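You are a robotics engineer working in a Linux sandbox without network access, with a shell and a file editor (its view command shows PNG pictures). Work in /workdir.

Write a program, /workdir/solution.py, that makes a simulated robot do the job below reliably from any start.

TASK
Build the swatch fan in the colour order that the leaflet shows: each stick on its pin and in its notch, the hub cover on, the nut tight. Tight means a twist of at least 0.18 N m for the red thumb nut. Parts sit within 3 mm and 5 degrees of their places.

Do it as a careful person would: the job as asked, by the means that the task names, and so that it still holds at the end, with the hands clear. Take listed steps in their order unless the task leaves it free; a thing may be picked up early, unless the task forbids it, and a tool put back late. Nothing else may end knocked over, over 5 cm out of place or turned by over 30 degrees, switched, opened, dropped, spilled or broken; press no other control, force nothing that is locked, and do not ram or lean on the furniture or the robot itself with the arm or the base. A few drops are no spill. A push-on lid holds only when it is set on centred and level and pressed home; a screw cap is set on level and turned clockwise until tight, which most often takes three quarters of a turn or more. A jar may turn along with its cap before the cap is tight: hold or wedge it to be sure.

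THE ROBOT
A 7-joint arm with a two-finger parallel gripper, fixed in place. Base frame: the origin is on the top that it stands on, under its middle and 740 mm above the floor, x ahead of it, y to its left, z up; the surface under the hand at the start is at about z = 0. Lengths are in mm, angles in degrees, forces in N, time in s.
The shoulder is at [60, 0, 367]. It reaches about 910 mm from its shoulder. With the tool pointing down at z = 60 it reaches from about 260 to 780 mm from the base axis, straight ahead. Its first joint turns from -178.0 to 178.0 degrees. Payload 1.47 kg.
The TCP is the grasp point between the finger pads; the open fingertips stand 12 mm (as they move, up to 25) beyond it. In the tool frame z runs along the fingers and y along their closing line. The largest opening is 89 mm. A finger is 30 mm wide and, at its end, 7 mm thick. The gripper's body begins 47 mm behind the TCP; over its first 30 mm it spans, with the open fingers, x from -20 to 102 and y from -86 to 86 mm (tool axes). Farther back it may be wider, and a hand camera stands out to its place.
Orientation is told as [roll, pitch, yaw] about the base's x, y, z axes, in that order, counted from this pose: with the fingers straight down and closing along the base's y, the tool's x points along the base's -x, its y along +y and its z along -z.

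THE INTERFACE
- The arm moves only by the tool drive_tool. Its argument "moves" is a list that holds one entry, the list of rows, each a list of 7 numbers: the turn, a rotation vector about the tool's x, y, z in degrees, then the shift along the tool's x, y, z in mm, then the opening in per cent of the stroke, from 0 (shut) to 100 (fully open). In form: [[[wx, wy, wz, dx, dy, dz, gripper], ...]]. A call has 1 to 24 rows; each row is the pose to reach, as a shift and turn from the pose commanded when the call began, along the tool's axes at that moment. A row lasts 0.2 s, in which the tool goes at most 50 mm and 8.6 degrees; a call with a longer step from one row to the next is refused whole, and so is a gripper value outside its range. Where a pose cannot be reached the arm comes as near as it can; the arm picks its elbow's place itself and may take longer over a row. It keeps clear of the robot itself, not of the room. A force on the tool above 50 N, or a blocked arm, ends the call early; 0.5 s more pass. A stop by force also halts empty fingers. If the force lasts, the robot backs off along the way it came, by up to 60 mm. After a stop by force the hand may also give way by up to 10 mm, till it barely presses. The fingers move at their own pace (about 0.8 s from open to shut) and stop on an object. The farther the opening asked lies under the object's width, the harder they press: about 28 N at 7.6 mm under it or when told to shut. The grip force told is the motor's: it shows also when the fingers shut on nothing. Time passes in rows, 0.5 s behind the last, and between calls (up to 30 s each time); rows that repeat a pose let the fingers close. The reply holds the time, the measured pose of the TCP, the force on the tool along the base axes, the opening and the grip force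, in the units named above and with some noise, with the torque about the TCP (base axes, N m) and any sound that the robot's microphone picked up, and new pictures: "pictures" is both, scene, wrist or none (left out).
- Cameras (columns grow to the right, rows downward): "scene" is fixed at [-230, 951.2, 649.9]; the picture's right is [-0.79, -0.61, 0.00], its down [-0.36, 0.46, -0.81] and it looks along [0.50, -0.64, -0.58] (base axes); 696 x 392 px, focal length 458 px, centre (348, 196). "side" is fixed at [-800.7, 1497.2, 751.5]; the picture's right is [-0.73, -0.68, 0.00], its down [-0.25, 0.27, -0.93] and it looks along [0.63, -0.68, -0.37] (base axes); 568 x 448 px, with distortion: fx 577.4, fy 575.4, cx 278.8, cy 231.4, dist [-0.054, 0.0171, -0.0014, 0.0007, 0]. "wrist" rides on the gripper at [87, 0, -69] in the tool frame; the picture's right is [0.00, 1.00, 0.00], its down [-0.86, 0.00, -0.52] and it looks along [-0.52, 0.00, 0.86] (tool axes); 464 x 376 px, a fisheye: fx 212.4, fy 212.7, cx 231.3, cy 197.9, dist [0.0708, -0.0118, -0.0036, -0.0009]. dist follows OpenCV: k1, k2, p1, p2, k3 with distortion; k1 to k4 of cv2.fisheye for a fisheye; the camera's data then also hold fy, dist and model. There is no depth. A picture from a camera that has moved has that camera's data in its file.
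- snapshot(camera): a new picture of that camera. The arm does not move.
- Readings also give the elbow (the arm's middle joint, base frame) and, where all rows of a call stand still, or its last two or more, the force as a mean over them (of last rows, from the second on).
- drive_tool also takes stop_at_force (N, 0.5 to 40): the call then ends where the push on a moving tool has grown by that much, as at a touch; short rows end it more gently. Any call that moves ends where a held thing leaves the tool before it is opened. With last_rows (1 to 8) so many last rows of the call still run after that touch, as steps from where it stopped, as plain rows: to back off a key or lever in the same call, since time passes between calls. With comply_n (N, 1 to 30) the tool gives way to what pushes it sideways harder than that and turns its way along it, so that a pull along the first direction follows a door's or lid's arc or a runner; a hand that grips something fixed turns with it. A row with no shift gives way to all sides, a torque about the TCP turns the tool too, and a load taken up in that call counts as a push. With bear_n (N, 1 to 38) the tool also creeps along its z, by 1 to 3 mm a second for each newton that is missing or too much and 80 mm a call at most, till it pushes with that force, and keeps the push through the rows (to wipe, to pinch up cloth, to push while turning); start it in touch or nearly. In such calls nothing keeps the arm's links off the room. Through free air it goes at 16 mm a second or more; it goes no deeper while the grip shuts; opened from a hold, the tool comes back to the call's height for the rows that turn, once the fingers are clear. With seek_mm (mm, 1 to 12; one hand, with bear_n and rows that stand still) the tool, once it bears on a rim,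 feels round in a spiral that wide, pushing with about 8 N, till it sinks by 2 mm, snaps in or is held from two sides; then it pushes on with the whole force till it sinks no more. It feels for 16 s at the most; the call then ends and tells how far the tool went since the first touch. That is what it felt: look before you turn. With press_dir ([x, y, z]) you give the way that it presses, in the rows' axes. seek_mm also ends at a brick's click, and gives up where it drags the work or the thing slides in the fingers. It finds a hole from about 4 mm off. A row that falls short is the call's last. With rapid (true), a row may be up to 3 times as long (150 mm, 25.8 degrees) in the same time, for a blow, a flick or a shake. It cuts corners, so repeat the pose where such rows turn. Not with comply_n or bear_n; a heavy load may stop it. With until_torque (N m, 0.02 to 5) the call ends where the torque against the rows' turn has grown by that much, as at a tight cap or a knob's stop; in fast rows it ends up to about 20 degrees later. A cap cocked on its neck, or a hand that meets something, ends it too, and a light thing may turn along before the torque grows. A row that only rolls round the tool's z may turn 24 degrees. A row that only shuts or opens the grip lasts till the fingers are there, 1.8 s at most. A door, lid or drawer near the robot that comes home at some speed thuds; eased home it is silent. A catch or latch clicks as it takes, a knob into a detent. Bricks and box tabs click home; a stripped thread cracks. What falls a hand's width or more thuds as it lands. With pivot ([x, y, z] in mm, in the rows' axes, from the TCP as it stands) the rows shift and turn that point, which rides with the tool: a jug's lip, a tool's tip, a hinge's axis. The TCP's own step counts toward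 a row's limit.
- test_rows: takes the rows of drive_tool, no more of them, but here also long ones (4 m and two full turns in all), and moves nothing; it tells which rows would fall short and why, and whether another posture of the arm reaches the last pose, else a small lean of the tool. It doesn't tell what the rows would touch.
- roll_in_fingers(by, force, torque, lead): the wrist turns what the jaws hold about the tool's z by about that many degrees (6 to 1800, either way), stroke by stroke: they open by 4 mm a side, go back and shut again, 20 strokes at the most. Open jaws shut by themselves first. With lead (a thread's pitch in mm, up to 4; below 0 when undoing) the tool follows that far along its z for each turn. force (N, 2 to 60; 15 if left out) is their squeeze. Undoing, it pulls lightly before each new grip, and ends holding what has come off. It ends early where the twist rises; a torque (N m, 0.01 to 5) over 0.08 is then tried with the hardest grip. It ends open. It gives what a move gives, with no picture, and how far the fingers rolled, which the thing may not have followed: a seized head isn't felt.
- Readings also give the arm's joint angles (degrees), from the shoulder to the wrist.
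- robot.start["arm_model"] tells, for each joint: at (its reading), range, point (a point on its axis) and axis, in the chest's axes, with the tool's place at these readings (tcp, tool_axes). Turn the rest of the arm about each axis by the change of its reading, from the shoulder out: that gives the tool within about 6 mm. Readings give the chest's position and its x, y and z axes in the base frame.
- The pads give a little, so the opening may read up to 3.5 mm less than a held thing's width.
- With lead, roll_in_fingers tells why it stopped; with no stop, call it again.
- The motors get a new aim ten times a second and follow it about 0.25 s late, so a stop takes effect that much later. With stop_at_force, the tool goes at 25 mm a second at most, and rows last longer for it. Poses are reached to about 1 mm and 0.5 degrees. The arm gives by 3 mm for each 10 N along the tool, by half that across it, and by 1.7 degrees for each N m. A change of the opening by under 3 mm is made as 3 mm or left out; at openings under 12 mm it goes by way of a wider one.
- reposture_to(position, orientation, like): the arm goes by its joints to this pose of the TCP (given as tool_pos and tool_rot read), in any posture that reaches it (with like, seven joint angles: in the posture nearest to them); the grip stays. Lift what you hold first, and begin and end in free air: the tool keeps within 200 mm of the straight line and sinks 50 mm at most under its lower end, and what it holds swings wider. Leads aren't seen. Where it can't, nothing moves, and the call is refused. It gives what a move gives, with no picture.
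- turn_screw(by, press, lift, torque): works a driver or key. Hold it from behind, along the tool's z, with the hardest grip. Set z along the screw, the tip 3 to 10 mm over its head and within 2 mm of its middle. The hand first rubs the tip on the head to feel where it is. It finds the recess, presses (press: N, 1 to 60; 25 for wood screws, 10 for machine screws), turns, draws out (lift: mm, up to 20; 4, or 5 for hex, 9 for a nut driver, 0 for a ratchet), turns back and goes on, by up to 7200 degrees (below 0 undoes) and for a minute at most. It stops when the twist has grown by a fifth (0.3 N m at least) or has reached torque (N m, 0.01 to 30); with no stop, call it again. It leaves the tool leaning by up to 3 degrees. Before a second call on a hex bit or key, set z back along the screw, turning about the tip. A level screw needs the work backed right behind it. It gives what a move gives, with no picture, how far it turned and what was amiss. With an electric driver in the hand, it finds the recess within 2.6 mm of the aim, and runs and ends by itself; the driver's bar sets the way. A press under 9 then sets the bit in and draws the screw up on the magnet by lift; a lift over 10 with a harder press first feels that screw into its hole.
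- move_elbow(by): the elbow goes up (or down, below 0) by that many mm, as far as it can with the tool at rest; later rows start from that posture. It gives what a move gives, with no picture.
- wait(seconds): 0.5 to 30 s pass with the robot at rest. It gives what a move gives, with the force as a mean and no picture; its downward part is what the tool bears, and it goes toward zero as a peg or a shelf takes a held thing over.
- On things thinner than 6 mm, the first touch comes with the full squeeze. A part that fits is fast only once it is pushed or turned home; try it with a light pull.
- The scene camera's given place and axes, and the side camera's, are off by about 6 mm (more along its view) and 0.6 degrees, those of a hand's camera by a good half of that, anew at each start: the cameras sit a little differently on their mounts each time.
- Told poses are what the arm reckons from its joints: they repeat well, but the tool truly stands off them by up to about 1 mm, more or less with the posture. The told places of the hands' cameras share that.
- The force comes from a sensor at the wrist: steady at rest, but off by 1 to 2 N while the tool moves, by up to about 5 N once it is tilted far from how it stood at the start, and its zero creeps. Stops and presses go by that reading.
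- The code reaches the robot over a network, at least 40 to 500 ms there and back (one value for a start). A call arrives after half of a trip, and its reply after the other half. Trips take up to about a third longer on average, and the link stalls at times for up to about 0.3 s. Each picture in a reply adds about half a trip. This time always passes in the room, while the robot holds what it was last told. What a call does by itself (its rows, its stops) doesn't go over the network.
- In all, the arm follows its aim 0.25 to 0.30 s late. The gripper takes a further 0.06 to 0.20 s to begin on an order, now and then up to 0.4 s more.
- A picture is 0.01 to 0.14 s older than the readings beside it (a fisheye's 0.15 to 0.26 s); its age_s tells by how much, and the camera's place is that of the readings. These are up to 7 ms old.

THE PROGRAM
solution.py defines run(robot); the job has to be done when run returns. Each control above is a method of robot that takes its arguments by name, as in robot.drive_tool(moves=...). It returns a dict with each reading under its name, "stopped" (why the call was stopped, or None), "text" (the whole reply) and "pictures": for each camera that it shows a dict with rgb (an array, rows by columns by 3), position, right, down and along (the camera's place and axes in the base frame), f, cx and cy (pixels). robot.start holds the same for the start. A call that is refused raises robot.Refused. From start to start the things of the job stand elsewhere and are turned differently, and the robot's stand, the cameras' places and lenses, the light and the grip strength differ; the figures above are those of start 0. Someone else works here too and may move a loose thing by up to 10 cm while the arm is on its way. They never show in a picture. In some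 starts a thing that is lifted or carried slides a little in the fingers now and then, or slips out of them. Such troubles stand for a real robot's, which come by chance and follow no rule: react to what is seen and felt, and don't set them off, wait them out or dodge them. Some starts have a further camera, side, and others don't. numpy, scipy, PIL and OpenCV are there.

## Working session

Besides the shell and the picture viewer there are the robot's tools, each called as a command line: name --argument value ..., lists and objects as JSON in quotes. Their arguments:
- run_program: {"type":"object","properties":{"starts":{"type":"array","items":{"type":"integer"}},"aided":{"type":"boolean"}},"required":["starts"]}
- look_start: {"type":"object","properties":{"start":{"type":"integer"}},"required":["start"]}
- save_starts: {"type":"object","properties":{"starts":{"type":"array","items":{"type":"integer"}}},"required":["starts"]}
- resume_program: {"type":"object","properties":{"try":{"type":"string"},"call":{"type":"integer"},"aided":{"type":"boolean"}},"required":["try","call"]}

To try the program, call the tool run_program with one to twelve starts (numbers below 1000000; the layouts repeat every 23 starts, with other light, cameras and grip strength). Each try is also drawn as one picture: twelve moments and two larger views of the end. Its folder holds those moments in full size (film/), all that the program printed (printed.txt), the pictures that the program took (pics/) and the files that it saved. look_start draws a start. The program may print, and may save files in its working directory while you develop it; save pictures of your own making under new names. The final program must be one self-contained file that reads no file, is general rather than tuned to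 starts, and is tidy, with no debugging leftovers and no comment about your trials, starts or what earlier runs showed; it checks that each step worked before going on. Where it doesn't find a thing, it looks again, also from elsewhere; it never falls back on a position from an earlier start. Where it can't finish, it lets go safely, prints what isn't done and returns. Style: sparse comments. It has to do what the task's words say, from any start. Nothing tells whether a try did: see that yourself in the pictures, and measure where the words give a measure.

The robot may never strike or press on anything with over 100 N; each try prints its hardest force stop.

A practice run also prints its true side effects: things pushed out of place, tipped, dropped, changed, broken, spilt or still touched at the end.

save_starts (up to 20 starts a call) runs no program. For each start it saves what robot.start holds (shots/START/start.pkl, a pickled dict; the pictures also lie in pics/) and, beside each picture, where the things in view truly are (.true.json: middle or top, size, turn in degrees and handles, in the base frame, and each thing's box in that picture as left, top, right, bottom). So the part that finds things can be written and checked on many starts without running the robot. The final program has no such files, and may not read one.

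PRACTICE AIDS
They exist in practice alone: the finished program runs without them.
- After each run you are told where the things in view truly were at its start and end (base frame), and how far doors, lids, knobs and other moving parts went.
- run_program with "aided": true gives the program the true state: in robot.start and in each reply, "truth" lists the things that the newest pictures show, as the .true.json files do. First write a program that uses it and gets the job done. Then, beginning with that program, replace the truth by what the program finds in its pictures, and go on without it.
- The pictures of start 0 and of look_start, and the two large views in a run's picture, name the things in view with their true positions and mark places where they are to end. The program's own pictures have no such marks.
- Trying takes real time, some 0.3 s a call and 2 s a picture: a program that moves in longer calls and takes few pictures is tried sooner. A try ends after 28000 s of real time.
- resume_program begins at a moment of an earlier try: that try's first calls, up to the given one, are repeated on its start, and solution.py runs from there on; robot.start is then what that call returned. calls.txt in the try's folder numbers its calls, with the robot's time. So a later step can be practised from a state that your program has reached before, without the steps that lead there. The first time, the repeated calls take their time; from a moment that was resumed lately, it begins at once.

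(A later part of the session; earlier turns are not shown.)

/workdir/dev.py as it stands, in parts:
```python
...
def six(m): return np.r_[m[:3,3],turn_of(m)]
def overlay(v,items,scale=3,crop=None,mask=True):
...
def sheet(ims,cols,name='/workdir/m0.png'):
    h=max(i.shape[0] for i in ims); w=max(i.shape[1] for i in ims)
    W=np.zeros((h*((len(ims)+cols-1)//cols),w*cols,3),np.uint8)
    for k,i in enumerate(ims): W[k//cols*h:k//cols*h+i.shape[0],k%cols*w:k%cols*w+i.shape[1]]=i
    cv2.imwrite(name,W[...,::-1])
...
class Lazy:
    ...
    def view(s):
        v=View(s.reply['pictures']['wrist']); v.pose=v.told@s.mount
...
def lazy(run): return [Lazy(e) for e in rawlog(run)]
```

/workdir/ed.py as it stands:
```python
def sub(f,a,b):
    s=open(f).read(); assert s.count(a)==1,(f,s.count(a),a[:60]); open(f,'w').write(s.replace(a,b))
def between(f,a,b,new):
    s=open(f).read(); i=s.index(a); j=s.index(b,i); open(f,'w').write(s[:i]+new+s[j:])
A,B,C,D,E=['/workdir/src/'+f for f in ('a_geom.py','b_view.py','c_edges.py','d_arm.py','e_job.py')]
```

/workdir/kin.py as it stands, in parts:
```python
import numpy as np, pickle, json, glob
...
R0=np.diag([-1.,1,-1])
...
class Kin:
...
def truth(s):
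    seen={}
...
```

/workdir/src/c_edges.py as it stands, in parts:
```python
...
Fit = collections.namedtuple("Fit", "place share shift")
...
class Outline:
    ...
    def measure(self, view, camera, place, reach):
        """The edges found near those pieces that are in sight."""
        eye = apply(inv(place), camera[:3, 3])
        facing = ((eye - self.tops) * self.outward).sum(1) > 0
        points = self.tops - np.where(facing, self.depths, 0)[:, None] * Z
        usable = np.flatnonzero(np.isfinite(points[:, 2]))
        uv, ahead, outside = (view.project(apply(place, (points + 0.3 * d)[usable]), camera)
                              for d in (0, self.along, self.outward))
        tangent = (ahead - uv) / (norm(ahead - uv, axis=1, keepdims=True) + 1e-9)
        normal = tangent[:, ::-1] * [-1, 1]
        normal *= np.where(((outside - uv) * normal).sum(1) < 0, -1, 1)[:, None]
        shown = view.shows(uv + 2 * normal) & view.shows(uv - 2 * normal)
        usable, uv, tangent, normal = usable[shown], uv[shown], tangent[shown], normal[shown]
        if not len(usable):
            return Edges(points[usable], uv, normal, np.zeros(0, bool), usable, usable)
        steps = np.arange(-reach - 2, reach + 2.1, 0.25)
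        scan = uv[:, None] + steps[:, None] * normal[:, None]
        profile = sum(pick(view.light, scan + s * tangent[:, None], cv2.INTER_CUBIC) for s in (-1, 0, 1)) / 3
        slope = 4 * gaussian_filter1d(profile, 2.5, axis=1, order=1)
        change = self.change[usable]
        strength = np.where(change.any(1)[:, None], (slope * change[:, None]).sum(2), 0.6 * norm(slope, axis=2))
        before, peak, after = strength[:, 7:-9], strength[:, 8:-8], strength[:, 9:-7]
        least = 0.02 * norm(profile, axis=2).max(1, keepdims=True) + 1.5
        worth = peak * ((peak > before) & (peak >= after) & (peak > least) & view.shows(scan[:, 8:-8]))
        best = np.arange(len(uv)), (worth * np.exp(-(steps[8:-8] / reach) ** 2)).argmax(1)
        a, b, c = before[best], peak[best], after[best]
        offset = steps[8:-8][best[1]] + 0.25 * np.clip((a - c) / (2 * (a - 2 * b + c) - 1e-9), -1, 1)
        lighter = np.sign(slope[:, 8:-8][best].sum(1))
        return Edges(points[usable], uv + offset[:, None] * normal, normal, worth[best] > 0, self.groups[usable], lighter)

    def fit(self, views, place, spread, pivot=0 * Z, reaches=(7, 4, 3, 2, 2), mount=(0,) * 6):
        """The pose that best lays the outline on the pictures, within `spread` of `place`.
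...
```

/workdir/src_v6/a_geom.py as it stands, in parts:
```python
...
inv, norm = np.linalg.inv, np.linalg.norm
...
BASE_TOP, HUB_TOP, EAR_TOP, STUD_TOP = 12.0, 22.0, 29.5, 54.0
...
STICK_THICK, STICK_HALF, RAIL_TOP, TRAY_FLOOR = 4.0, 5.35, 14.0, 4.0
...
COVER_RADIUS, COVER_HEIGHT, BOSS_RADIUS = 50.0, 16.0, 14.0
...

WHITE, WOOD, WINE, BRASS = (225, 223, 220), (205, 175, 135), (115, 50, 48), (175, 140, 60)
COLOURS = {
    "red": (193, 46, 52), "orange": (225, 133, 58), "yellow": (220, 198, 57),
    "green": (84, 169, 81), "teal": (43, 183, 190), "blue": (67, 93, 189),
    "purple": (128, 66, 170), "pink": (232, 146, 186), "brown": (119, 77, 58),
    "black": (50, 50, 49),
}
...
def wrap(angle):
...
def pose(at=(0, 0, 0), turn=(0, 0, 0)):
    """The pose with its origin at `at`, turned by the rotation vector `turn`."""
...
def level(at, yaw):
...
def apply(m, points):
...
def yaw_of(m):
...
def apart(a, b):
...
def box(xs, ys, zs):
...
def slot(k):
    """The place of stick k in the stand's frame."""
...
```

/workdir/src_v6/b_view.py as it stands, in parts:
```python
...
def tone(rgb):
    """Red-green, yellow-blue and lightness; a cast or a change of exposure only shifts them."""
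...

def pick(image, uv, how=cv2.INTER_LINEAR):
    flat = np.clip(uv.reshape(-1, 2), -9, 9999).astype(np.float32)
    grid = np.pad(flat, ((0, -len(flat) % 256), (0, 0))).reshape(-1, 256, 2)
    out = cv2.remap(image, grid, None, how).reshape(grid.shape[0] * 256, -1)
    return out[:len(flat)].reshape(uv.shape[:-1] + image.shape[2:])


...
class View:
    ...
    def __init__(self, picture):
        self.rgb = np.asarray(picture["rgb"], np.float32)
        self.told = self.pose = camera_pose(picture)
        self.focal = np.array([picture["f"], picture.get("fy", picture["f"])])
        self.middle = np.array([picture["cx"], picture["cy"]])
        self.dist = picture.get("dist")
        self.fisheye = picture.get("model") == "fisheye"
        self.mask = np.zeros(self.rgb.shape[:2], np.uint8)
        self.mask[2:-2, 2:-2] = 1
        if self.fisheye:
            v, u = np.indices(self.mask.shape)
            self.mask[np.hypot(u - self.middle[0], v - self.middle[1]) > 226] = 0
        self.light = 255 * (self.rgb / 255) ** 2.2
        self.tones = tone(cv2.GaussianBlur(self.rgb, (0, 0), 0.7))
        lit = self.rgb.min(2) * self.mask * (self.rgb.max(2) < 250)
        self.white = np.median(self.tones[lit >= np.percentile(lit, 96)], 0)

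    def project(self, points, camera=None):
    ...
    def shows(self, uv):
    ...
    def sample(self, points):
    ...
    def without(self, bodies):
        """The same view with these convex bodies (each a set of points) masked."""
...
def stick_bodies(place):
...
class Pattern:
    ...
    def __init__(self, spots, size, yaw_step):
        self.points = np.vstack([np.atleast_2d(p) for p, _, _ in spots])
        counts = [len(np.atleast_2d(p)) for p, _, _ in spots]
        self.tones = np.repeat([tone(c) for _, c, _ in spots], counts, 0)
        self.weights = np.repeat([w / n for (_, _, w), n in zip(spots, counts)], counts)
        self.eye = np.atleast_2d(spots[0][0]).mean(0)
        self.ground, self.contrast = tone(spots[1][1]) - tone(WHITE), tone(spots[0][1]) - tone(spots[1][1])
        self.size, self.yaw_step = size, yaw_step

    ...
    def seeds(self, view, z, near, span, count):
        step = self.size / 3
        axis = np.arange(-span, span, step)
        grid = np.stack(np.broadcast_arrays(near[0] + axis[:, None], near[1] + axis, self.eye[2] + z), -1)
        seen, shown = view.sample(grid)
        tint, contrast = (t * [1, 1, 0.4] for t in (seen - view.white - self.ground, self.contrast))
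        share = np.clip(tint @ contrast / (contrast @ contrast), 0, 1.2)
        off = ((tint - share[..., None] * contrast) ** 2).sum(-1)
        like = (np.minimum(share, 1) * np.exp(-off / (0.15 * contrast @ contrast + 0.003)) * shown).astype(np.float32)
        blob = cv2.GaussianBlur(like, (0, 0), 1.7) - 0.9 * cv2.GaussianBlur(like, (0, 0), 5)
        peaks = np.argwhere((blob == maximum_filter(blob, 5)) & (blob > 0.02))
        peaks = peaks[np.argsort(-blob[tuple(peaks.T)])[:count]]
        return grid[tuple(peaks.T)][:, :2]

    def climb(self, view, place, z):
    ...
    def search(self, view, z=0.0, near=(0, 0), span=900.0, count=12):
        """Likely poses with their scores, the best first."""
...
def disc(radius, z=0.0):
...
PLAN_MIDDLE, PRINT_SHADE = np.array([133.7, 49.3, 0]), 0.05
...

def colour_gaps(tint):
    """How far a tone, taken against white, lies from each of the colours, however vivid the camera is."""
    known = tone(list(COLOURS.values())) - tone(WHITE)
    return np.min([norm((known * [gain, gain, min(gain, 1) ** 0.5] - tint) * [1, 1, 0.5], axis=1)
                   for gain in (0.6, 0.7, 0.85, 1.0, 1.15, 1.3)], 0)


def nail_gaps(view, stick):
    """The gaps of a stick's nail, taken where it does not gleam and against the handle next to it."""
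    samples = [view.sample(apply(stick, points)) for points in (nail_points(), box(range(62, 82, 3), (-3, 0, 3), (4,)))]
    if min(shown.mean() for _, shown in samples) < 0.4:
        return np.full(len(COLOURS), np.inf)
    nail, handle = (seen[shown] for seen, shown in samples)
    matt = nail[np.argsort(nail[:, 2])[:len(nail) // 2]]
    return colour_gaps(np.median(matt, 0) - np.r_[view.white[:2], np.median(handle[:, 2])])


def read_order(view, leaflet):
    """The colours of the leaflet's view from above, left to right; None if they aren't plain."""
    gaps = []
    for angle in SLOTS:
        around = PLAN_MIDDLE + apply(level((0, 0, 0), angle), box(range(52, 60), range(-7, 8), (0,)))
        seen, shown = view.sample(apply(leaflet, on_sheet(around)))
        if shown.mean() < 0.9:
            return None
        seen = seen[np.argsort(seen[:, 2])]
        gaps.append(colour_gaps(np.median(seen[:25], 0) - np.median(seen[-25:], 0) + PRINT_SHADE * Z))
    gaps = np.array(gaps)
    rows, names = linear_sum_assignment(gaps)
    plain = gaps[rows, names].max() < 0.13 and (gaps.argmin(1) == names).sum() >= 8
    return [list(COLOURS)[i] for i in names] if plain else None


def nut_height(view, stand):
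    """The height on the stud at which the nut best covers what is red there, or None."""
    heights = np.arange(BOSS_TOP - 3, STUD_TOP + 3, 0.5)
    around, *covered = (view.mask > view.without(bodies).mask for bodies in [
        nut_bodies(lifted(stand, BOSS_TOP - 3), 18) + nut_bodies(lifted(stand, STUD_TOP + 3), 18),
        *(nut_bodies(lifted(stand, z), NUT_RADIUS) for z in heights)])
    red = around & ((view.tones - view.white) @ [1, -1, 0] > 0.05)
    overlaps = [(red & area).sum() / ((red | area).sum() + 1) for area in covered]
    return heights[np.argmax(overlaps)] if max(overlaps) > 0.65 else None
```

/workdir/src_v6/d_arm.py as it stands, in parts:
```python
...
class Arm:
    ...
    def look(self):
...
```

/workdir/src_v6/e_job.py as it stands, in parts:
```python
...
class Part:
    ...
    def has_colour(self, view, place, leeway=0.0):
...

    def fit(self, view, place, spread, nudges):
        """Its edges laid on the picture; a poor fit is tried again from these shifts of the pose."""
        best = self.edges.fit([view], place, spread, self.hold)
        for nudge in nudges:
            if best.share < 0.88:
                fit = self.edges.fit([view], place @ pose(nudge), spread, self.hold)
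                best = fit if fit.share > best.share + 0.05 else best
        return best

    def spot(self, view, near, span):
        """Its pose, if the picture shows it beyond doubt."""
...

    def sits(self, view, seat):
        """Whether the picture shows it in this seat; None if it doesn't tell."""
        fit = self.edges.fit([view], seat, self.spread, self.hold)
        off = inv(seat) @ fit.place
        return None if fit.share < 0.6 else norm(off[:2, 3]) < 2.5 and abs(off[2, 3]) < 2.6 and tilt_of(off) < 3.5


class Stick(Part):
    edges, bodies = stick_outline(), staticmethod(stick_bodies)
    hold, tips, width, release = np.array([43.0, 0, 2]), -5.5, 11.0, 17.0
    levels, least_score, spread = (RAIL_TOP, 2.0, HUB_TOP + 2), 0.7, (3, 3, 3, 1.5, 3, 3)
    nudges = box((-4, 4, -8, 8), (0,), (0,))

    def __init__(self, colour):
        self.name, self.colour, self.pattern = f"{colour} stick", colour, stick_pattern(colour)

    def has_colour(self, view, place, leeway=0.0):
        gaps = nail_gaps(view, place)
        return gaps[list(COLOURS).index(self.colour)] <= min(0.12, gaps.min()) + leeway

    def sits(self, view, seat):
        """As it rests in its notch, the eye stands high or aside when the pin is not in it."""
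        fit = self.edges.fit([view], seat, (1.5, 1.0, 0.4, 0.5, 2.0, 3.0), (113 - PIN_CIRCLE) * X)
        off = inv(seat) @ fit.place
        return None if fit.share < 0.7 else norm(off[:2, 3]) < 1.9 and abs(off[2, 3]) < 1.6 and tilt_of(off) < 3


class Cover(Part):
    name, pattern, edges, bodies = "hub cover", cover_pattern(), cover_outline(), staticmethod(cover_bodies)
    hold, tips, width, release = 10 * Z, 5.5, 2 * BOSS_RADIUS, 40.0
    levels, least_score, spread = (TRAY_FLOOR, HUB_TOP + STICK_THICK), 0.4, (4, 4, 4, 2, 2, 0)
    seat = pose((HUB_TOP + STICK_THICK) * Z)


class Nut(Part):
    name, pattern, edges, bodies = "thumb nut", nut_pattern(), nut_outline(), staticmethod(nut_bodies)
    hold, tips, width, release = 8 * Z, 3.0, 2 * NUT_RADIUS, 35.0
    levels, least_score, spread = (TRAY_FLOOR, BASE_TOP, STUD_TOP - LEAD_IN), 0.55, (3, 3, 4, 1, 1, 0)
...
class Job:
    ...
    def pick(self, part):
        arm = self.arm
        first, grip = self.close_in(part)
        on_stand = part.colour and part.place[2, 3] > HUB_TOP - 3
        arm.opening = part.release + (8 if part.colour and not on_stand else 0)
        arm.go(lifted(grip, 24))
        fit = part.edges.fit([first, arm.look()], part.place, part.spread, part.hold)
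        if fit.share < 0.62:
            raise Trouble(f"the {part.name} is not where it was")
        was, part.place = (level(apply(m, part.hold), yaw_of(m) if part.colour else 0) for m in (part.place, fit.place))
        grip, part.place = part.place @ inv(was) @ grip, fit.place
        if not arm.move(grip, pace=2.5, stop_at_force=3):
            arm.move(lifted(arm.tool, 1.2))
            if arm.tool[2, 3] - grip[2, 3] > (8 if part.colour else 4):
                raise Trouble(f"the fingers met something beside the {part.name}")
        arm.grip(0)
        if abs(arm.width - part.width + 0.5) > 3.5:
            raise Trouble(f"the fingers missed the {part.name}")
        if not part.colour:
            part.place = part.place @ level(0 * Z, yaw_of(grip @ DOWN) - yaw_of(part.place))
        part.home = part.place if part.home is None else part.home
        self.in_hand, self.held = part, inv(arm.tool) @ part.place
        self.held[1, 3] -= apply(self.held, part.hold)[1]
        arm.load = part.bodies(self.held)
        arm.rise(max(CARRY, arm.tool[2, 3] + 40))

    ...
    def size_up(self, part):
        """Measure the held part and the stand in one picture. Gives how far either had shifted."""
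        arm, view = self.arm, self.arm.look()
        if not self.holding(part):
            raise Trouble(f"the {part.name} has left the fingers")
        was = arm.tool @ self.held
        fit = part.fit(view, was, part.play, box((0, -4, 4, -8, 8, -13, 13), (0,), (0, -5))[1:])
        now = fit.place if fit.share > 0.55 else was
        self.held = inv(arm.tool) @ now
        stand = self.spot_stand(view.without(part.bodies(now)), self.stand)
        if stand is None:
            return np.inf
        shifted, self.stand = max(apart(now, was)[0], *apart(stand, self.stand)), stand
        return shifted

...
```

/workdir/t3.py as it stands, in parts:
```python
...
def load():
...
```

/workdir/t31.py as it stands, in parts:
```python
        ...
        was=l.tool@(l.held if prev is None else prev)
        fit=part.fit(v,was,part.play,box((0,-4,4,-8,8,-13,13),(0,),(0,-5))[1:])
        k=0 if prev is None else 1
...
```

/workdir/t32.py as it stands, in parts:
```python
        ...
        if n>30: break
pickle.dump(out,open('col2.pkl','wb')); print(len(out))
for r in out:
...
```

```bash
cd /workdir; python - <<'E'
from ed import *
between(B,"def colour_gaps(tint):","def nail_gaps",'''def colour_gaps(seen, white):
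    """How far a tone lies from each of the colours, however vivid the camera is and even if white is burnt out."""
    gaps = []
    for exposure in (1.0,) if white[2] < tone((245, 245, 245))[2] else (1.1, 1.25, 1.4, 1.55):
        known = tone(np.minimum(exposure * np.array([*COLOURS.values(), WHITE]), 255))
        gaps += [norm(((known[:-1] - known[-1]) * [gain, gain, min(gain, 1) ** 0.5] - seen + white) * [1, 1, 0.5], axis=1)
                 for gain in (0.6, 0.7, 0.85, 1.0, 1.15, 1.3)]
    return np.min(gaps, 0)


''')
sub(B,"colour_gaps(np.median(matt, 0) - np.r_[view.white[:2], np.median(handle[:, 2])])","colour_gaps(np.median(matt, 0), np.r_[view.white[:2], np.median(handle[:, 2])])")
sub(B,"colour_gaps(np.median(seen[:25], 0) - np.median(seen[-25:], 0) + PRINT_SHADE * Z)","colour_gaps(np.median(seen[:25], 0) + PRINT_SHADE * Z, np.median(seen[-25:], 0))")
E
cat > t33.py <<'E'
from dev import *
R=pickle.load(open('col2.pkl','rb')); names=list(COLOURS); M=[]
for run,c,dist,share,nail,handle,white in R:
    n,h=tone(nail),tone(handle); matt=n[np.argsort(n[:,2])[:len(n)//2]]
    g=colour_gaps(np.median(matt,0),np.r_[white[:2],np.median(h[:,2])]); k=names.index(c); o=np.delete(g,k)
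    M.append((o.min()-g[k],g[k],run,c,names[np.argsort(np.where(np.arange(10)==k,9,g))[0]],int(dist),np.median(handle,0).astype(int),np.median(nail[np.argsort(n[:,2])[:16]],0).astype(int)))
M.sort(key=lambda m:m[0])
for m in M[:22]: print('%.3f %.3f'%m[:2],*m[2:])
print(np.percentile([m[1] for m in M],[50,90,99,100]))
E
python t33.py
```

```text
-0.433 0.450 030_start105 yellow red 150 [183 179 175] [176  43  46]
-0.388 0.408 030_start105 yellow red 155 [229 226 223] [181  50  47]
0.010 0.020 030_start104 orange yellow 239 [254 254 254] [248 207  99]
0.032 0.019 024_start4 yellow orange 226 [254 249 236] [243 218  79]
0.032 0.005 030_start104 orange yellow 275 [254 254 254] [248 205 120]
0.032 0.010 024_start11 yellow orange 292 [252 249 239] [247 227 119]
0.035 0.046 024_start22 black brown 224 [254 254 253] [78 63 51]
0.035 0.020 030_start102 yellow orange 228 [249 249 253] [240 224  92]
0.036 0.015 030_start104 orange yellow 237 [254 254 254] [248 197  94]
0.037 0.030 026_start33 yellow orange 298 [254 254 253] [254 253 149]
0.037 0.017 024_start31 yellow orange 232 [254 252 242] [235 215  79]
0.039 0.018 026_start35 yellow orange 226 [254 254 253] [249 224  92]
0.039 0.017 024_start31 yellow orange 163 [254 254 247] [244 222  84]
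0.041 0.042 024_start22 black brown 227 [254 254 252] [77 63 53]
0.041 0.013 024_start28 yellow orange 229 [254 251 244] [250 222  85]
0.041 0.009 030_start104 brown orange 240 [254 254 254] [185 122  92]
0.042 0.041 024_start31 black brown 152 [235 227 209] [68 58 49]
0.043 0.054 024_start22 black brown 141 [251 242 229] [60 50 41]
0.044 0.007 026_start40 yellow orange 275 [251 246 241] [241 222 102]
0.046 0.019 030_start106 yellow orange 232 [254 254 250] [243 216  65]
0.047 0.005 030_start104 brown orange 255 [254 254 254] [184 124  99]
0.047 0.040 024_start18 black brown 152 [209 204 194] [56 49 43]
[0.02 0.03 0.05 0.45]
```

```bash
cd /workdir; cat > t34.py <<'E'
# fresh spotting of sticks/cover/nut in given views vs truth
from dev import *
def tplace(name,t):
    if 'stick' in name: return level(t['centre'],t['yaw'])@pose((-57,0,-3))
    return level(t['centre'],0)@pose((0,0,-8 if 'cover' in name else -7))
run=sys.argv[1]; L=lazy(run); 
for i in [int(x) for x in sys.argv[2].split(',')]:
    l=L[i]; v=l.view(); out=[]
    for part in [*map(Stick,COLOURS),Cover(),Nut()]:
        name=f'{part.colour} swatch stick' if part.colour else 'hub cover' if 'cover' in part.name else 'red thumb nut'
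        p=part.spot(v,apply(v.pose,170*Z),300); t=l.truth.get(name)
        vis=t is not None and norm(v.pose[:3,3]-t['centre'])<330 and v.shows(v.project(apply(tplace(name,t),box((0,60,120) if part.colour else (0,),(0,),(4,))))).all()
        if p is None:
            if vis: out.append(f'{part.name.split()[0]}:MISS')
        elif t is None: out.append(f'{part.name}:FALSE')
        else:
            e=(inv(tplace(name,t))@p)[:3,3]; out.append(f'{part.name.split()[0]}:'+('ok' if norm(e)<4 else str(np.round(e).astype(int))))
    print(i,l.tag,*out)
E
python t34.py 030_start104 12,13,14,15,16,17,21,22,23,24,25,44,45,52,61,64,65
```

```text
12 search_at orange:[  1  -2 -10] green:ok teal:[-1  9 13] purple:ok brown:ok thumb:ok
13 search_at red:ok yellow:ok blue:ok pink:MISS brown:[-11 235   8] black:[-1  1 11] hub:ok
14 search_at orange:ok green:ok teal:ok purple:ok brown:ok thumb:ok
15 search_at red:ok yellow:[-1  2 11] blue:ok pink:MISS black:ok hub:ok
16 search_at
17 search_at orange:MISS green:ok purple:[-3 14 14] brown:ok thumb:ok
21 search_at
22 search_at orange:MISS green:[-4 -1 11] teal:ok purple:ok brown:[-4  0 12] thumb:ok
23 search_at black:[ 269 -189    5]
24 search_at red:[ -5 -10  13] yellow:[-5 -7 13] pink:[-5 -4 12] black:ok hub:ok
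25 search_at
44 search_at orange:ok green:ok teal:ok purple:ok brown:ok hub:[ -22 -273   21] thumb:ok
45 close_in red:ok yellow:MISS blue:ok pink:MISS black:MISS
52 close_in red:ok yellow:[1 4 8] blue:ok pink:MISS black:ok
61 bring_over red:MISS hub:MISS
64 g orange:ok thumb:ok
65 install green:ok teal:[-2  7 10] brown:[  4   3 -12] thumb:ok
```

```bash
cd /workdir; cat > t35.py <<'E'
from dev import *
L=lazy('030_start104'); ims=[]
for i,c in ((13,'pink'),(15,'pink'),(17,'orange'),(45,'pink'),(45,'black'),(12,'orange')):
    l=L[i]; v=l.view(); t=l.truth[c+' swatch stick']; T=level(t['centre'],t['yaw'])@pose((-57,0,-3)); p=Stick(c)
    f=p.fit(v,T,p.spread,())
    print(i,c,f.share,six(inv(T)@f.place),[(round(s,2),np.round((inv(T)@m)[:3,3]).tolist(),p.has_colour(v,m)) for s,m in p.pattern.search(v,14,apply(v.pose,170*Z),300)[:2]])
    ims.append(overlay(v,[(p.edges,f.place)],3,(apply(T,60*X),140,160)))
sheet(ims,3)
E
python t35.py
```

```text
13 pink 0.6950757575757575 [ 1.03  0.37 -0.29  0.46  0.43 -0.44] [(0.68, [0.0, -5.0, 0.0], np.True_), (0.56, [197.0, -29.0, 0.0], np.True_)]
15 pink 0.6799242424242425 [ 1.1   0.72 -0.62  0.27  0.04 -0.31] [(0.71, [0.0, 102.0, 0.0], np.False_), (0.67, [199.0, 75.0, 0.0], np.False_)]
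17 orange 0.90625 [-0.9   0.59  0.37 -0.47 -0.99  0.49] [(0.77, [-2.0, 38.0, 0.0], np.False_), (0.59, [187.0, -40.0, 0.0], np.True_)]
45 pink 0.3020833333333333 [ 1.38 -0.78 -0.79  1.26  0.16  0.13] [(0.56, [17.0, 197.0, 0.0], np.True_), (0.52, [120.0, 228.0, 0.0], np.True_)]
45 black 0.6950757575757575 [ 0.91  0.26 -0.75 -0.33 -0.36 -0.1 ] [(0.88, [-0.0, -5.0, 0.0], np.True_), (0.79, [199.0, -24.0, 0.0], np.True_)]
12 orange 0.90625 [-0.2   1.65  1.4  -0.57  0.35 -0.29] [(0.81, [-1.0, 35.0, 0.0], np.False_), (0.68, [363.0, 213.0, 0.0], np.True_)]
```

View /workdir/m0.png

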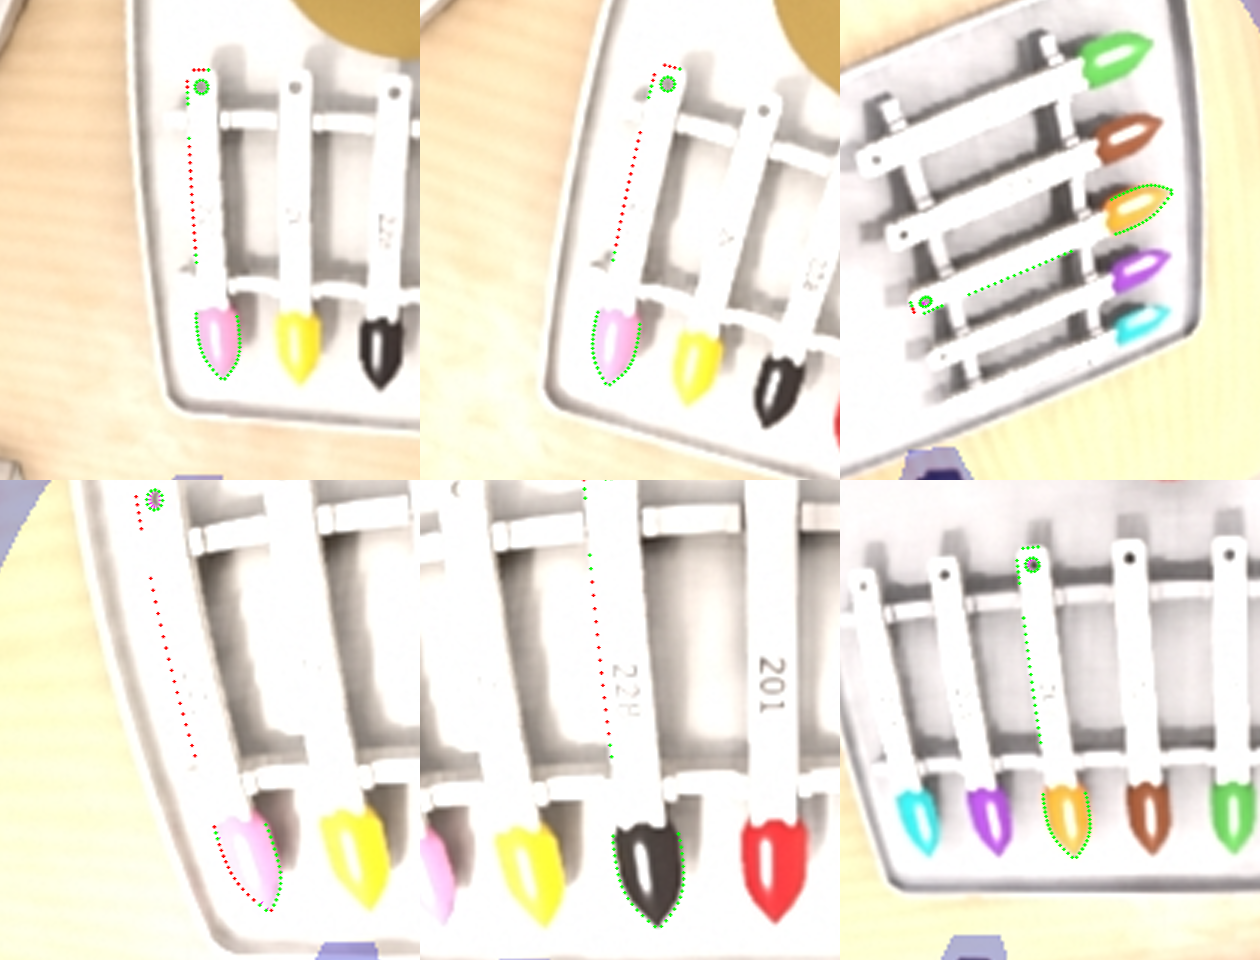

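```bash
cd /workdir; python - <<'E'
from ed import *
sub(C,'''        shown = view.shows(uv + 2 * normal) & view.shows(uv - 2 * normal)
''','''        beside = np.stack([uv + 2 * normal, uv - 2 * normal])
        burnt_out = (pick(view.rgb, beside) > BURNT).all((0, 2)) & np.isnan(self.depths[usable])
        shown = view.shows(beside).all(0) & ~burnt_out
''')
sub(B,"white[2] < tone((245, 245, 245))[2]","white[2] < tone([BURNT] * 3)[2]")
sub(B,"(self.rgb.max(2) < 250)","(self.rgb.max(2) < BURNT + 5)")
sub(A,"WHITE, WOOD,","BURNT = 245\nWHITE, WOOD,")
between(E,"    def fit(self, view, place, spread, nudges):","    def sits(self, view, seat):",'''    def fit(self, views, place, spread, nudges):
        """Its edges laid on the pictures; a poor fit is tried again from these shifts of the pose."""
        best = self.edges.fit(views, place, spread, self.hold)
        for nudge in nudges:
            if best.share < 0.88:
                fit = self.edges.fit(views, place @ pose(nudge), spread, self.hold)
                best = fit if fit.share > best.share + 0.05 else best
        return best

    def spot(self, view, near, span):
        """Its pose, if the picture shows it beyond doubt."""
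        best = Fit(None, 0.65, None)
        if self.place is not None:
            fit = self.fit([view], self.place, self.spread, self.nudges)
            best = fit if fit.share > 0.8 and self.has_colour(view, fit.place, 0.04) else best
        for z in self.levels:
            hits = self.pattern.search(view, z, near, span) if best.share < 0.88 else ()
            hits = [place for score, place in hits if score > self.least_score and apart(place, view.pose)[0] < 370]
            for place in [place for place in hits if self.has_colour(view, place)][:3]:
                fit = self.fit([view], place, self.spread, self.nudges)
                best = fit if fit.share > best.share + 0.03 and self.has_colour(view, fit.place) else best
        return best.place

''')
sub(E,"(RAIL_TOP, 2.0, HUB_TOP + 2), 0.7,","(RAIL_TOP, 2.0, HUB_TOP + 2), 0.62,")
sub(E,'''    seat = pose((HUB_TOP + STICK_THICK) * Z)
''','''    seat = pose((HUB_TOP + STICK_THICK) * Z)

    def has_colour(self, view, place, leeway=0.0):
        seen, shown = view.sample(apply(place, disc(COVER_RADIUS, 3)))
        return shown.any() and np.median(redness(seen[shown] - view.white)) < leeway
''')
sub(B,'''def pick(image''','''def redness(tint):
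    return tint @ [1, -1, 0]


def pick(image''')
sub(B,"((view.tones - view.white) @ [1, -1, 0] > 0.05)","(redness(view.tones - view.white) > 0.05)")
sub(E,'''        fit = part.edges.fit([first, arm.look()], part.place, part.spread, part.hold)
''','''        sight = apply(inv(part.place), first.pose[:3, 3]) - part.hold
        fit = part.fit([first, arm.look()], part.place, part.spread, np.outer((-6, 6, -12, 12), sight / sight[2]))
''')
sub(E,"fit = part.fit(view, was, part.play","fit = part.fit([view], was, part.play")
E
sed -i 's/part.fit(v,/part.fit([v],/; s/p.fit(v,/p.fit([v],/' t31.py t35.py
time python t34.py 030_start104 12,13,14,15,16,17,21,22,23,24,25,44,45,52,61,64,65
```

```text
12 search_at orange:[  1  -2 -10] green:ok teal:ok purple:ok brown:ok thumb:ok
13 search_at red:ok yellow:ok blue:ok pink:ok black:ok hub:ok
14 search_at orange:ok green:ok teal:ok purple:ok brown:ok thumb:ok
15 search_at red:ok yellow:ok blue:ok pink:[  2  -3 -13] black:ok hub:ok
16 search_at
17 search_at orange:MISS green:ok purple:[-3 14 14] brown:ok thumb:ok
21 search_at
22 search_at orange:MISS green:ok teal:ok purple:ok brown:ok thumb:ok
23 search_at black:[ 294 -174  -10]
24 search_at red:ok yellow:ok blue:ok pink:ok black:ok hub:ok
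25 search_at
44 search_at orange:ok green:ok teal:ok purple:ok brown:ok thumb:ok
45 close_in red:ok yellow:ok blue:ok pink:MISS black:[1 2 6]
52 close_in red:ok yellow:[1 4 8] blue:ok pink:MISS black:ok
61 bring_over red:MISS hub:MISS
64 g orange:ok thumb:ok
65 install green:ok teal:ok brown:[  4   3 -12] thumb:ok
real	1m12.621s
user	1m12.644s
sys	0m0.119s
```

```bash
cd /workdir; cat > t36.py <<'E'
from dev import *
L=lazy('030_start104'); ims=[]
for i,c in ((17,'orange'),(22,'orange'),(12,'orange')):
    l=L[i]; v=l.view(); t=l.truth[c+' swatch stick']; T=level(t['centre'],t['yaw'])@pose((-57,0,-3)); p=Stick(c)
    S=p.pattern.seeds(v,14,apply(v.pose,170*Z),300,30); d=norm(S-apply(T,p.pattern.eye)[:2],axis=1)
    print(i,np.argmin(d),d.min(),p.pattern.climb(v,np.r_[apply(T,p.pattern.eye)[:2],t['yaw']],14)[0],[(round(s,2),np.round((inv(T)@m)[:2,3]).tolist(),int(wrap(yaw_of(m)-t['yaw'])),int(p.has_colour(v,m))) for s,m in p.pattern.search(v,14,apply(v.pose,170*Z),300)])
v=L[23].view(); p=Stick('black'); m=p.spot(v,apply(v.pose,170*Z),300); print(six(m))
sheet([overlay(v,[(p.edges,m)],2)],1)
E
python t36.py
```

```text
17 0 11.878926079335978 0.6778488968937896 [(0.77, [-2.0, 38.0], 0, 0), (0.59, [187.0, -40.0], 153, 1), (0.58, [-13.0, 66.0], 152, 0), (0.57, [-54.0, 149.0], 103, 0), (0.56, [-67.0, 15.0], -125, 1), (0.55, [34.0, 87.0], -53, 1), (0.54, [-91.0, 140.0], 82, 0), (0.54, [-76.0, 106.0], -117, 1)]
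22 0 35.51533797821025 0.7733051210558851 [(0.8, [-3.0, 38.0], -1, 0), (0.67, [198.0, 14.0], 167, 0), (0.58, [-71.0, 290.0], 127, 0), (0.58, [-73.0, -20.0], -118, 1), (0.57, [-36.0, 286.0], 127, 0), (0.54, [-174.0, 282.0], 64, 0), (0.53, [11.0, 79.0], -26, 0), (0.52, [-46.0, 337.0], -108, 0)]
12 10 10.910105585744933 0.8176746670915632 [(0.81, [-1.0, 35.0], 0, 0), (0.68, [363.0, 213.0], -160, 1), (0.67, [196.0, -22.0], 166, 0), (0.67, [196.0, -24.0], 164, 0), (0.66, [369.0, 188.0], -176, 1), (0.65, [216.0, 104.0], 52, 1), (0.65, [216.0, 104.0], 52, 1), (0.64, [201.0, 33.0], 178, 0)]
[583.4  462.93   3.83   2.27 -13.19  22.13]
```

View /workdir/m0.png

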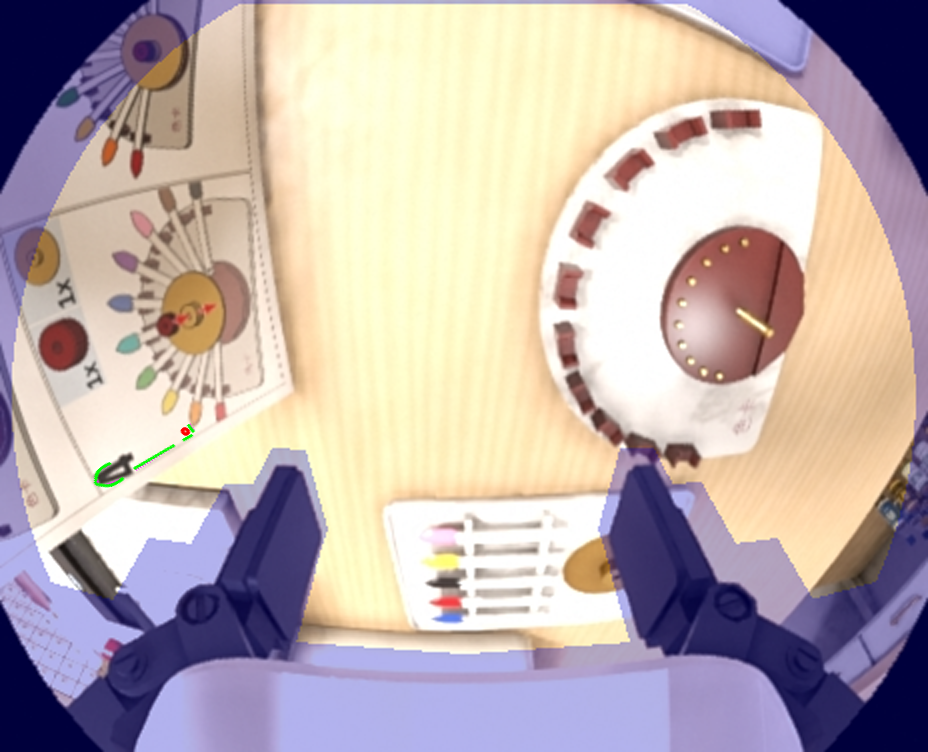

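```bash
cd /workdir; python - <<'E'
from ed import *
sub(B,'''        self.ground, self.contrast = tone(spots[1][1]) - tone(WHITE), tone(spots[0][1]) - tone(spots[1][1])
''','''        self.looks = [tints([spots[0][1], spots[1][1]], exposure) * [1, 1, 0.4] for exposure in (1.0, 1.35)]
''')
sub(B,'''        tint, contrast = (t * [1, 1, 0.4] for t in (seen - view.white - self.ground, self.contrast))
        share = np.clip(tint @ contrast / (contrast @ contrast), 0, 1.2)
        off = ((tint - share[..., None] * contrast) ** 2).sum(-1)
        like = (np.minimum(share, 1) * np.exp(-off / (0.15 * contrast @ contrast + 0.003)) * shown).astype(np.float32)
''','''        like = np.zeros(shown.shape)
        for colour, ground in self.looks[:1 + view.burnt]:
            tint, contrast = (seen - view.white) * [1, 1, 0.4] - ground, colour - ground
            share = np.clip(tint @ contrast / (contrast @ contrast), 0, 1.2)
            off = ((tint - share[..., None] * contrast) ** 2).sum(-1)
            like = np.maximum(like, shown * np.minimum(share, 1) * np.exp(-off / (0.15 * contrast @ contrast + 0.003)))
''')
sub(B,'''        self.white = np.median(''','''        self.burnt = bool((self.rgb.min(2) > BURNT).mean() > 0.01)
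        self.white = np.median(''')
sub(B,'''def redness(tint):''','''def tints(colours, exposure):
    """The tones of these colours against white, at this exposure."""
    tones = tone(np.minimum(exposure * np.array([*colours, WHITE]), 255))
    return tones[:-1] - tones[-1]


def redness(tint):''')
between(B,"    gaps = []\n    for exposure in","def nail_gaps",'''    exposures = (1.0,) if white[2] < tone([BURNT] * 3)[2] else (1.1, 1.25, 1.4, 1.55)
    known = np.array([tints(COLOURS.values(), exposure) * [gain, gain, min(gain, 1) ** 0.5]
                      for exposure in exposures for gain in (0.6, 0.7, 0.85, 1.0, 1.15, 1.3)])
    return norm((known - seen + white) * [1, 1, 0.5], axis=2).min(0)


''')
E
time python t34.py 030_start104 12,13,14,15,17,22,24,44,45,52,64,65; python t33.py | sed -n 3,6p
python - <<'E'
from dev import *
for run in ('024_start22','026_start36','026_start38','030_start106','026_start33'):
    print(run,[i for i,l in enumerate(lazy(run)) if l.tag in('search_at','close_in')][:9])
E
```

```text
12 search_at orange:ok green:ok teal:ok purple:ok brown:ok thumb:ok
13 search_at red:ok yellow:ok blue:ok pink:ok black:ok hub:ok
14 search_at orange:ok green:ok teal:ok purple:ok brown:ok thumb:ok
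15 search_at red:ok yellow:ok blue:ok pink:[  2  -3 -13] black:ok hub:ok
17 search_at orange:MISS green:ok purple:[-3 10 10] brown:ok thumb:ok
22 search_at orange:ok green:ok teal:ok purple:ok brown:ok thumb:ok
24 search_at red:ok yellow:ok blue:ok pink:ok black:ok hub:ok
44 search_at orange:ok green:ok teal:ok purple:ok brown:ok thumb:ok
45 close_in red:ok yellow:ok blue:ok pink:MISS black:[1 2 6]
52 close_in red:ok yellow:[1 4 8] blue:ok pink:MISS black:ok
64 g orange:ok thumb:ok
65 install green:ok teal:ok brown:[  4   3 -12] thumb:ok
0.010 0.020 030_start104 orange yellow 239 [254 254 254] [248 207  99]
0.032 0.019 024_start4 yellow orange 226 [254 249 236] [243 218  79]
0.032 0.005 030_start104 orange yellow 275 [254 254 254] [248 205 120]
0.032 0.010 024_start11 yellow orange 292 [252 249 239] [247 227 119]
024_start22 [10, 11, 12, 13, 14, 15, 16, 17, 18]
026_start36 [11, 12, 13, 18, 23, 28, 33, 38, 43]
026_start38 [11, 12, 13, 18, 23, 28, 33, 38, 43]
030_start106 [11, 12, 13, 18, 23, 26, 31, 34, 39]
026_start33 [11, 12, 13, 18, 23, 28, 33, 38, 43]
real	0m52.000s
user	0m51.999s
sys	0m0.130s
```

```bash
cd /workdir; cat t24.py; sed -n 60,100p runs/030_start100/trace.txt >/dev/null; grep -n -A32 "DROP pink" runs/030_start100/trace.txt | cut -c1-150 | grep -v "travel\|grip\|recover"
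```

```text
from dev import *
# true slides: truth height/tilt of the held part against the pose at the pick
for d in sorted(glob.glob('runs/02[4-9]_start*')):
    run=d[5:]; first=None; out=[]; n=0
    for i,e in enumerate(rawlog(run)):
        l=Lazy(e)
        if l.held is None: first=None; continue
        if l.tag not in('size_up','bring_over'): continue
        if first is None: first=l.held; n+=1
        else: continue
        p=l.tool@first; c=apply(p,(57,0,3) if l.width<15 else (0,0,8) if l.width>25.8 else (0,0,7))
        ts=[t for t in l.truth.values() if t['centre'][2]>55 and norm(np.array(t['centre'])-c)<30]
        if not ts: continue
        t=ts[0]; dz=t['centre'][2]-c[2]
        if abs(dz)>2.2 or abs(t.get('tilt',0)-tilt_of(p))>2.5: out.append((t['name'].split()[0],l.reply['t'],round(dz,1),t.get('tilt')))
    print(run,n,out)
199: 461.2 c226 p60 DROP pink stick carry [198.0, 369.0, 108.0] [([224.0, 411.0, 30.0], 41.0, 26)]
200- 461.2 c226 p60 !! install Trouble chaos drop [197.9, 368.8, 107.6, -0.3, 0.1, 38.1] [65.1, 12.8, 4.1, 144.7, -2.5, 22.8, -146.8] []
205- 466.9 c230 p61 spot pink stick None
207- 472.3 c232 p62 spot pink stick [182.1, 371.8, 19.9, 0.7, -1.6, 41.0]
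208- 472.3 c232 p62 hunches []
210- 477.7 c234 p63 spot pink stick [186.4, 381.2, 18.5, -1.5, 2.7, 38.9]
211- 480.6 c236 p64 fit pick 0.58 [-2.5, -1.6, -2.7, -1.6, -4.4, 1.2]
212- 480.6 c236 p64 !! pick Trouble the pink stick is not where it was [219.6, 408.5, 59.9, -0.1, -0.1, 39.0] [67.5, 26.6, 1.0, 134.5, -1.8, 18.9, -14
214- 487.8 c240 p65 spot_stand [180.7, 335.3, 0.1, 0.1, -0.0, 10.5] 0.86
215- 487.8 c240 p65 fit sits 1.00 [-0.2, 0.1, 0.2, -0.0, 0.2, -0.4]
216- 487.8 c240 p65 sits red stick True
217- 487.8 c240 p65 fit sits 1.00 [-0.2, 0.6, 0.2, -0.0, 0.1, 0.3]
218- 487.8 c240 p65 sits orange stick True
219- 487.8 c240 p65 fit sits 0.98 [-0.3, -0.2, 1.2, -0.0, 1.1, 0.9]
220- 487.8 c240 p65 sits yellow stick True
221- 487.8 c240 p65 fit sits 1.00 [-0.4, 0.7, -0.1, -0.0, 0.0, 0.2]
222- 487.8 c240 p65 sits green stick True
223- 487.8 c240 p65 fit sits 1.00 [-0.7, -0.1, -0.5, 0.0, -0.4, 0.0]
224- 487.8 c240 p65 sits teal stick True
225- 487.8 c240 p65 fit sits 0.96 [-0.3, 0.6, -0.5, 0.0, -0.1, 0.1]
226- 487.8 c240 p65 sits blue stick True
227- 487.8 c240 p65 fit sits 0.63 [-0.5, 0.4, 0.1, 0.0, 0.1, -0.1]
228- 487.8 c240 p65 sits purple stick None
230- 493.9 c242 p66 spot_stand [180.3, 335.5, -0.4, 0.1, 0.1, 10.6] 0.96
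231- 493.9 c242 p66 fit sits 0.90 [-0.0, 0.7, -0.9, 0.0, -0.8, -0.2]
```

```bash
cd /workdir; cat > t37.py <<'E'
from dev import *
L=lazy('030_start102'); ims=[]
for i in range(89,100):
    l=L[i]; t=l.truth.get('brown swatch stick')
    if not t: continue
    v=l.view(); T=level(t['centre'],t['yaw'])@pose((-57,0,-3)); p=Stick('brown')
    vm=v.without([b for k in range(8) for b in stick_bodies(l.stand@slot(k))])
    f=p.fit([v],T,p.spread,()); g=p.fit([vm],T,p.spread,())
    print(i,l.tag,'%.2f %.2f'%(f.share,g.share),six(inv(T)@f.place),p.has_colour(v,f.place),p.has_colour(vm,f.place),[[(round(s,2),np.round((inv(T)@m)[:2,3]).tolist()) for s,m in p.pattern.search(w,24,apply(v.pose,170*Z),300)[:1]] for w in (v,vm)])
    if len(ims)<4 and i in(89,90,91,93): ims.append(overlay(vm,[(p.edges,f.place)],2,(apply(T,60*X),260,220)))
sheet(ims,2)
E
python t37.py
```

```text
89 install 0.98 1.00 [-0.96 -0.82 -2.38 -0.08 -1.06  0.57] False False [[(0.81, [77.0, 255.0])], [(0.81, [77.0, 255.0])]]
90 close_in 0.98 1.00 [-0.08 -0.48 -1.59  0.09 -2.65  0.35] False False [[(0.69, [27.0, 75.0])], [(0.67, [9.0, -82.0])]]
91 search_at 0.97 1.00 [-1.32 -1.05 -2.01 -0.02 -0.71  0.06] False False [[(0.68, [64.0, -124.0])], [(0.66, [167.0, 431.0])]]
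92 search_at 0.75 0.70 [-2.7   3.49  4.28 -0.63 -0.09 -1.14] True False [[(0.75, [-89.0, 40.0])], [(0.75, [-89.0, 40.0])]]
93 search_at 0.95 1.00 [-1.23 -0.3  -5.4   0.19 -2.57  0.01] True False [[(0.68, [140.0, -41.0])], [(0.7, [261.0, 28.0])]]
94 search_at 1.00 1.00 [-1.31 -1.62 -2.26 -0.11 -0.89  0.82] False False [[(0.78, [42.0, -114.0])], [(0.78, [42.0, -114.0])]]
95 search_at 0.90 1.00 [-2.34 -0.65 -1.19  0.02  1.55 -0.89] True False [[(0.79, [141.0, -25.0])], [(0.71, [-44.0, -20.0])]]
96 search_at 0.72 1.00 [-0.85 -0.83 -1.79 -0.06 -0.37  0.87] False False [[(0.76, [11.0, -83.0])], [(0.76, [11.0, -83.0])]]
97 close_in 0.84 0.50 [ 0.46 -0.83 -2.47  1.02 -3.31  0.47] True False [[(0.73, [51.0, -47.0])], [(0.73, [51.0, -47.0])]]
98 search_at 0.85 0.00 [ 0.81 -1.89 -1.48  0.05 -4.91 -1.51] True False [[(0.71, [96.0, 41.0])], [(0.7, [52.0, -123.0])]]
99 search_at 0.95 0.00 [ 0.29 -1.   -1.97 -0.42 -1.5   1.6 ] True False [[(0.74, [53.0, -115.0])], [(0.74, [53.0, -115.0])]]
```

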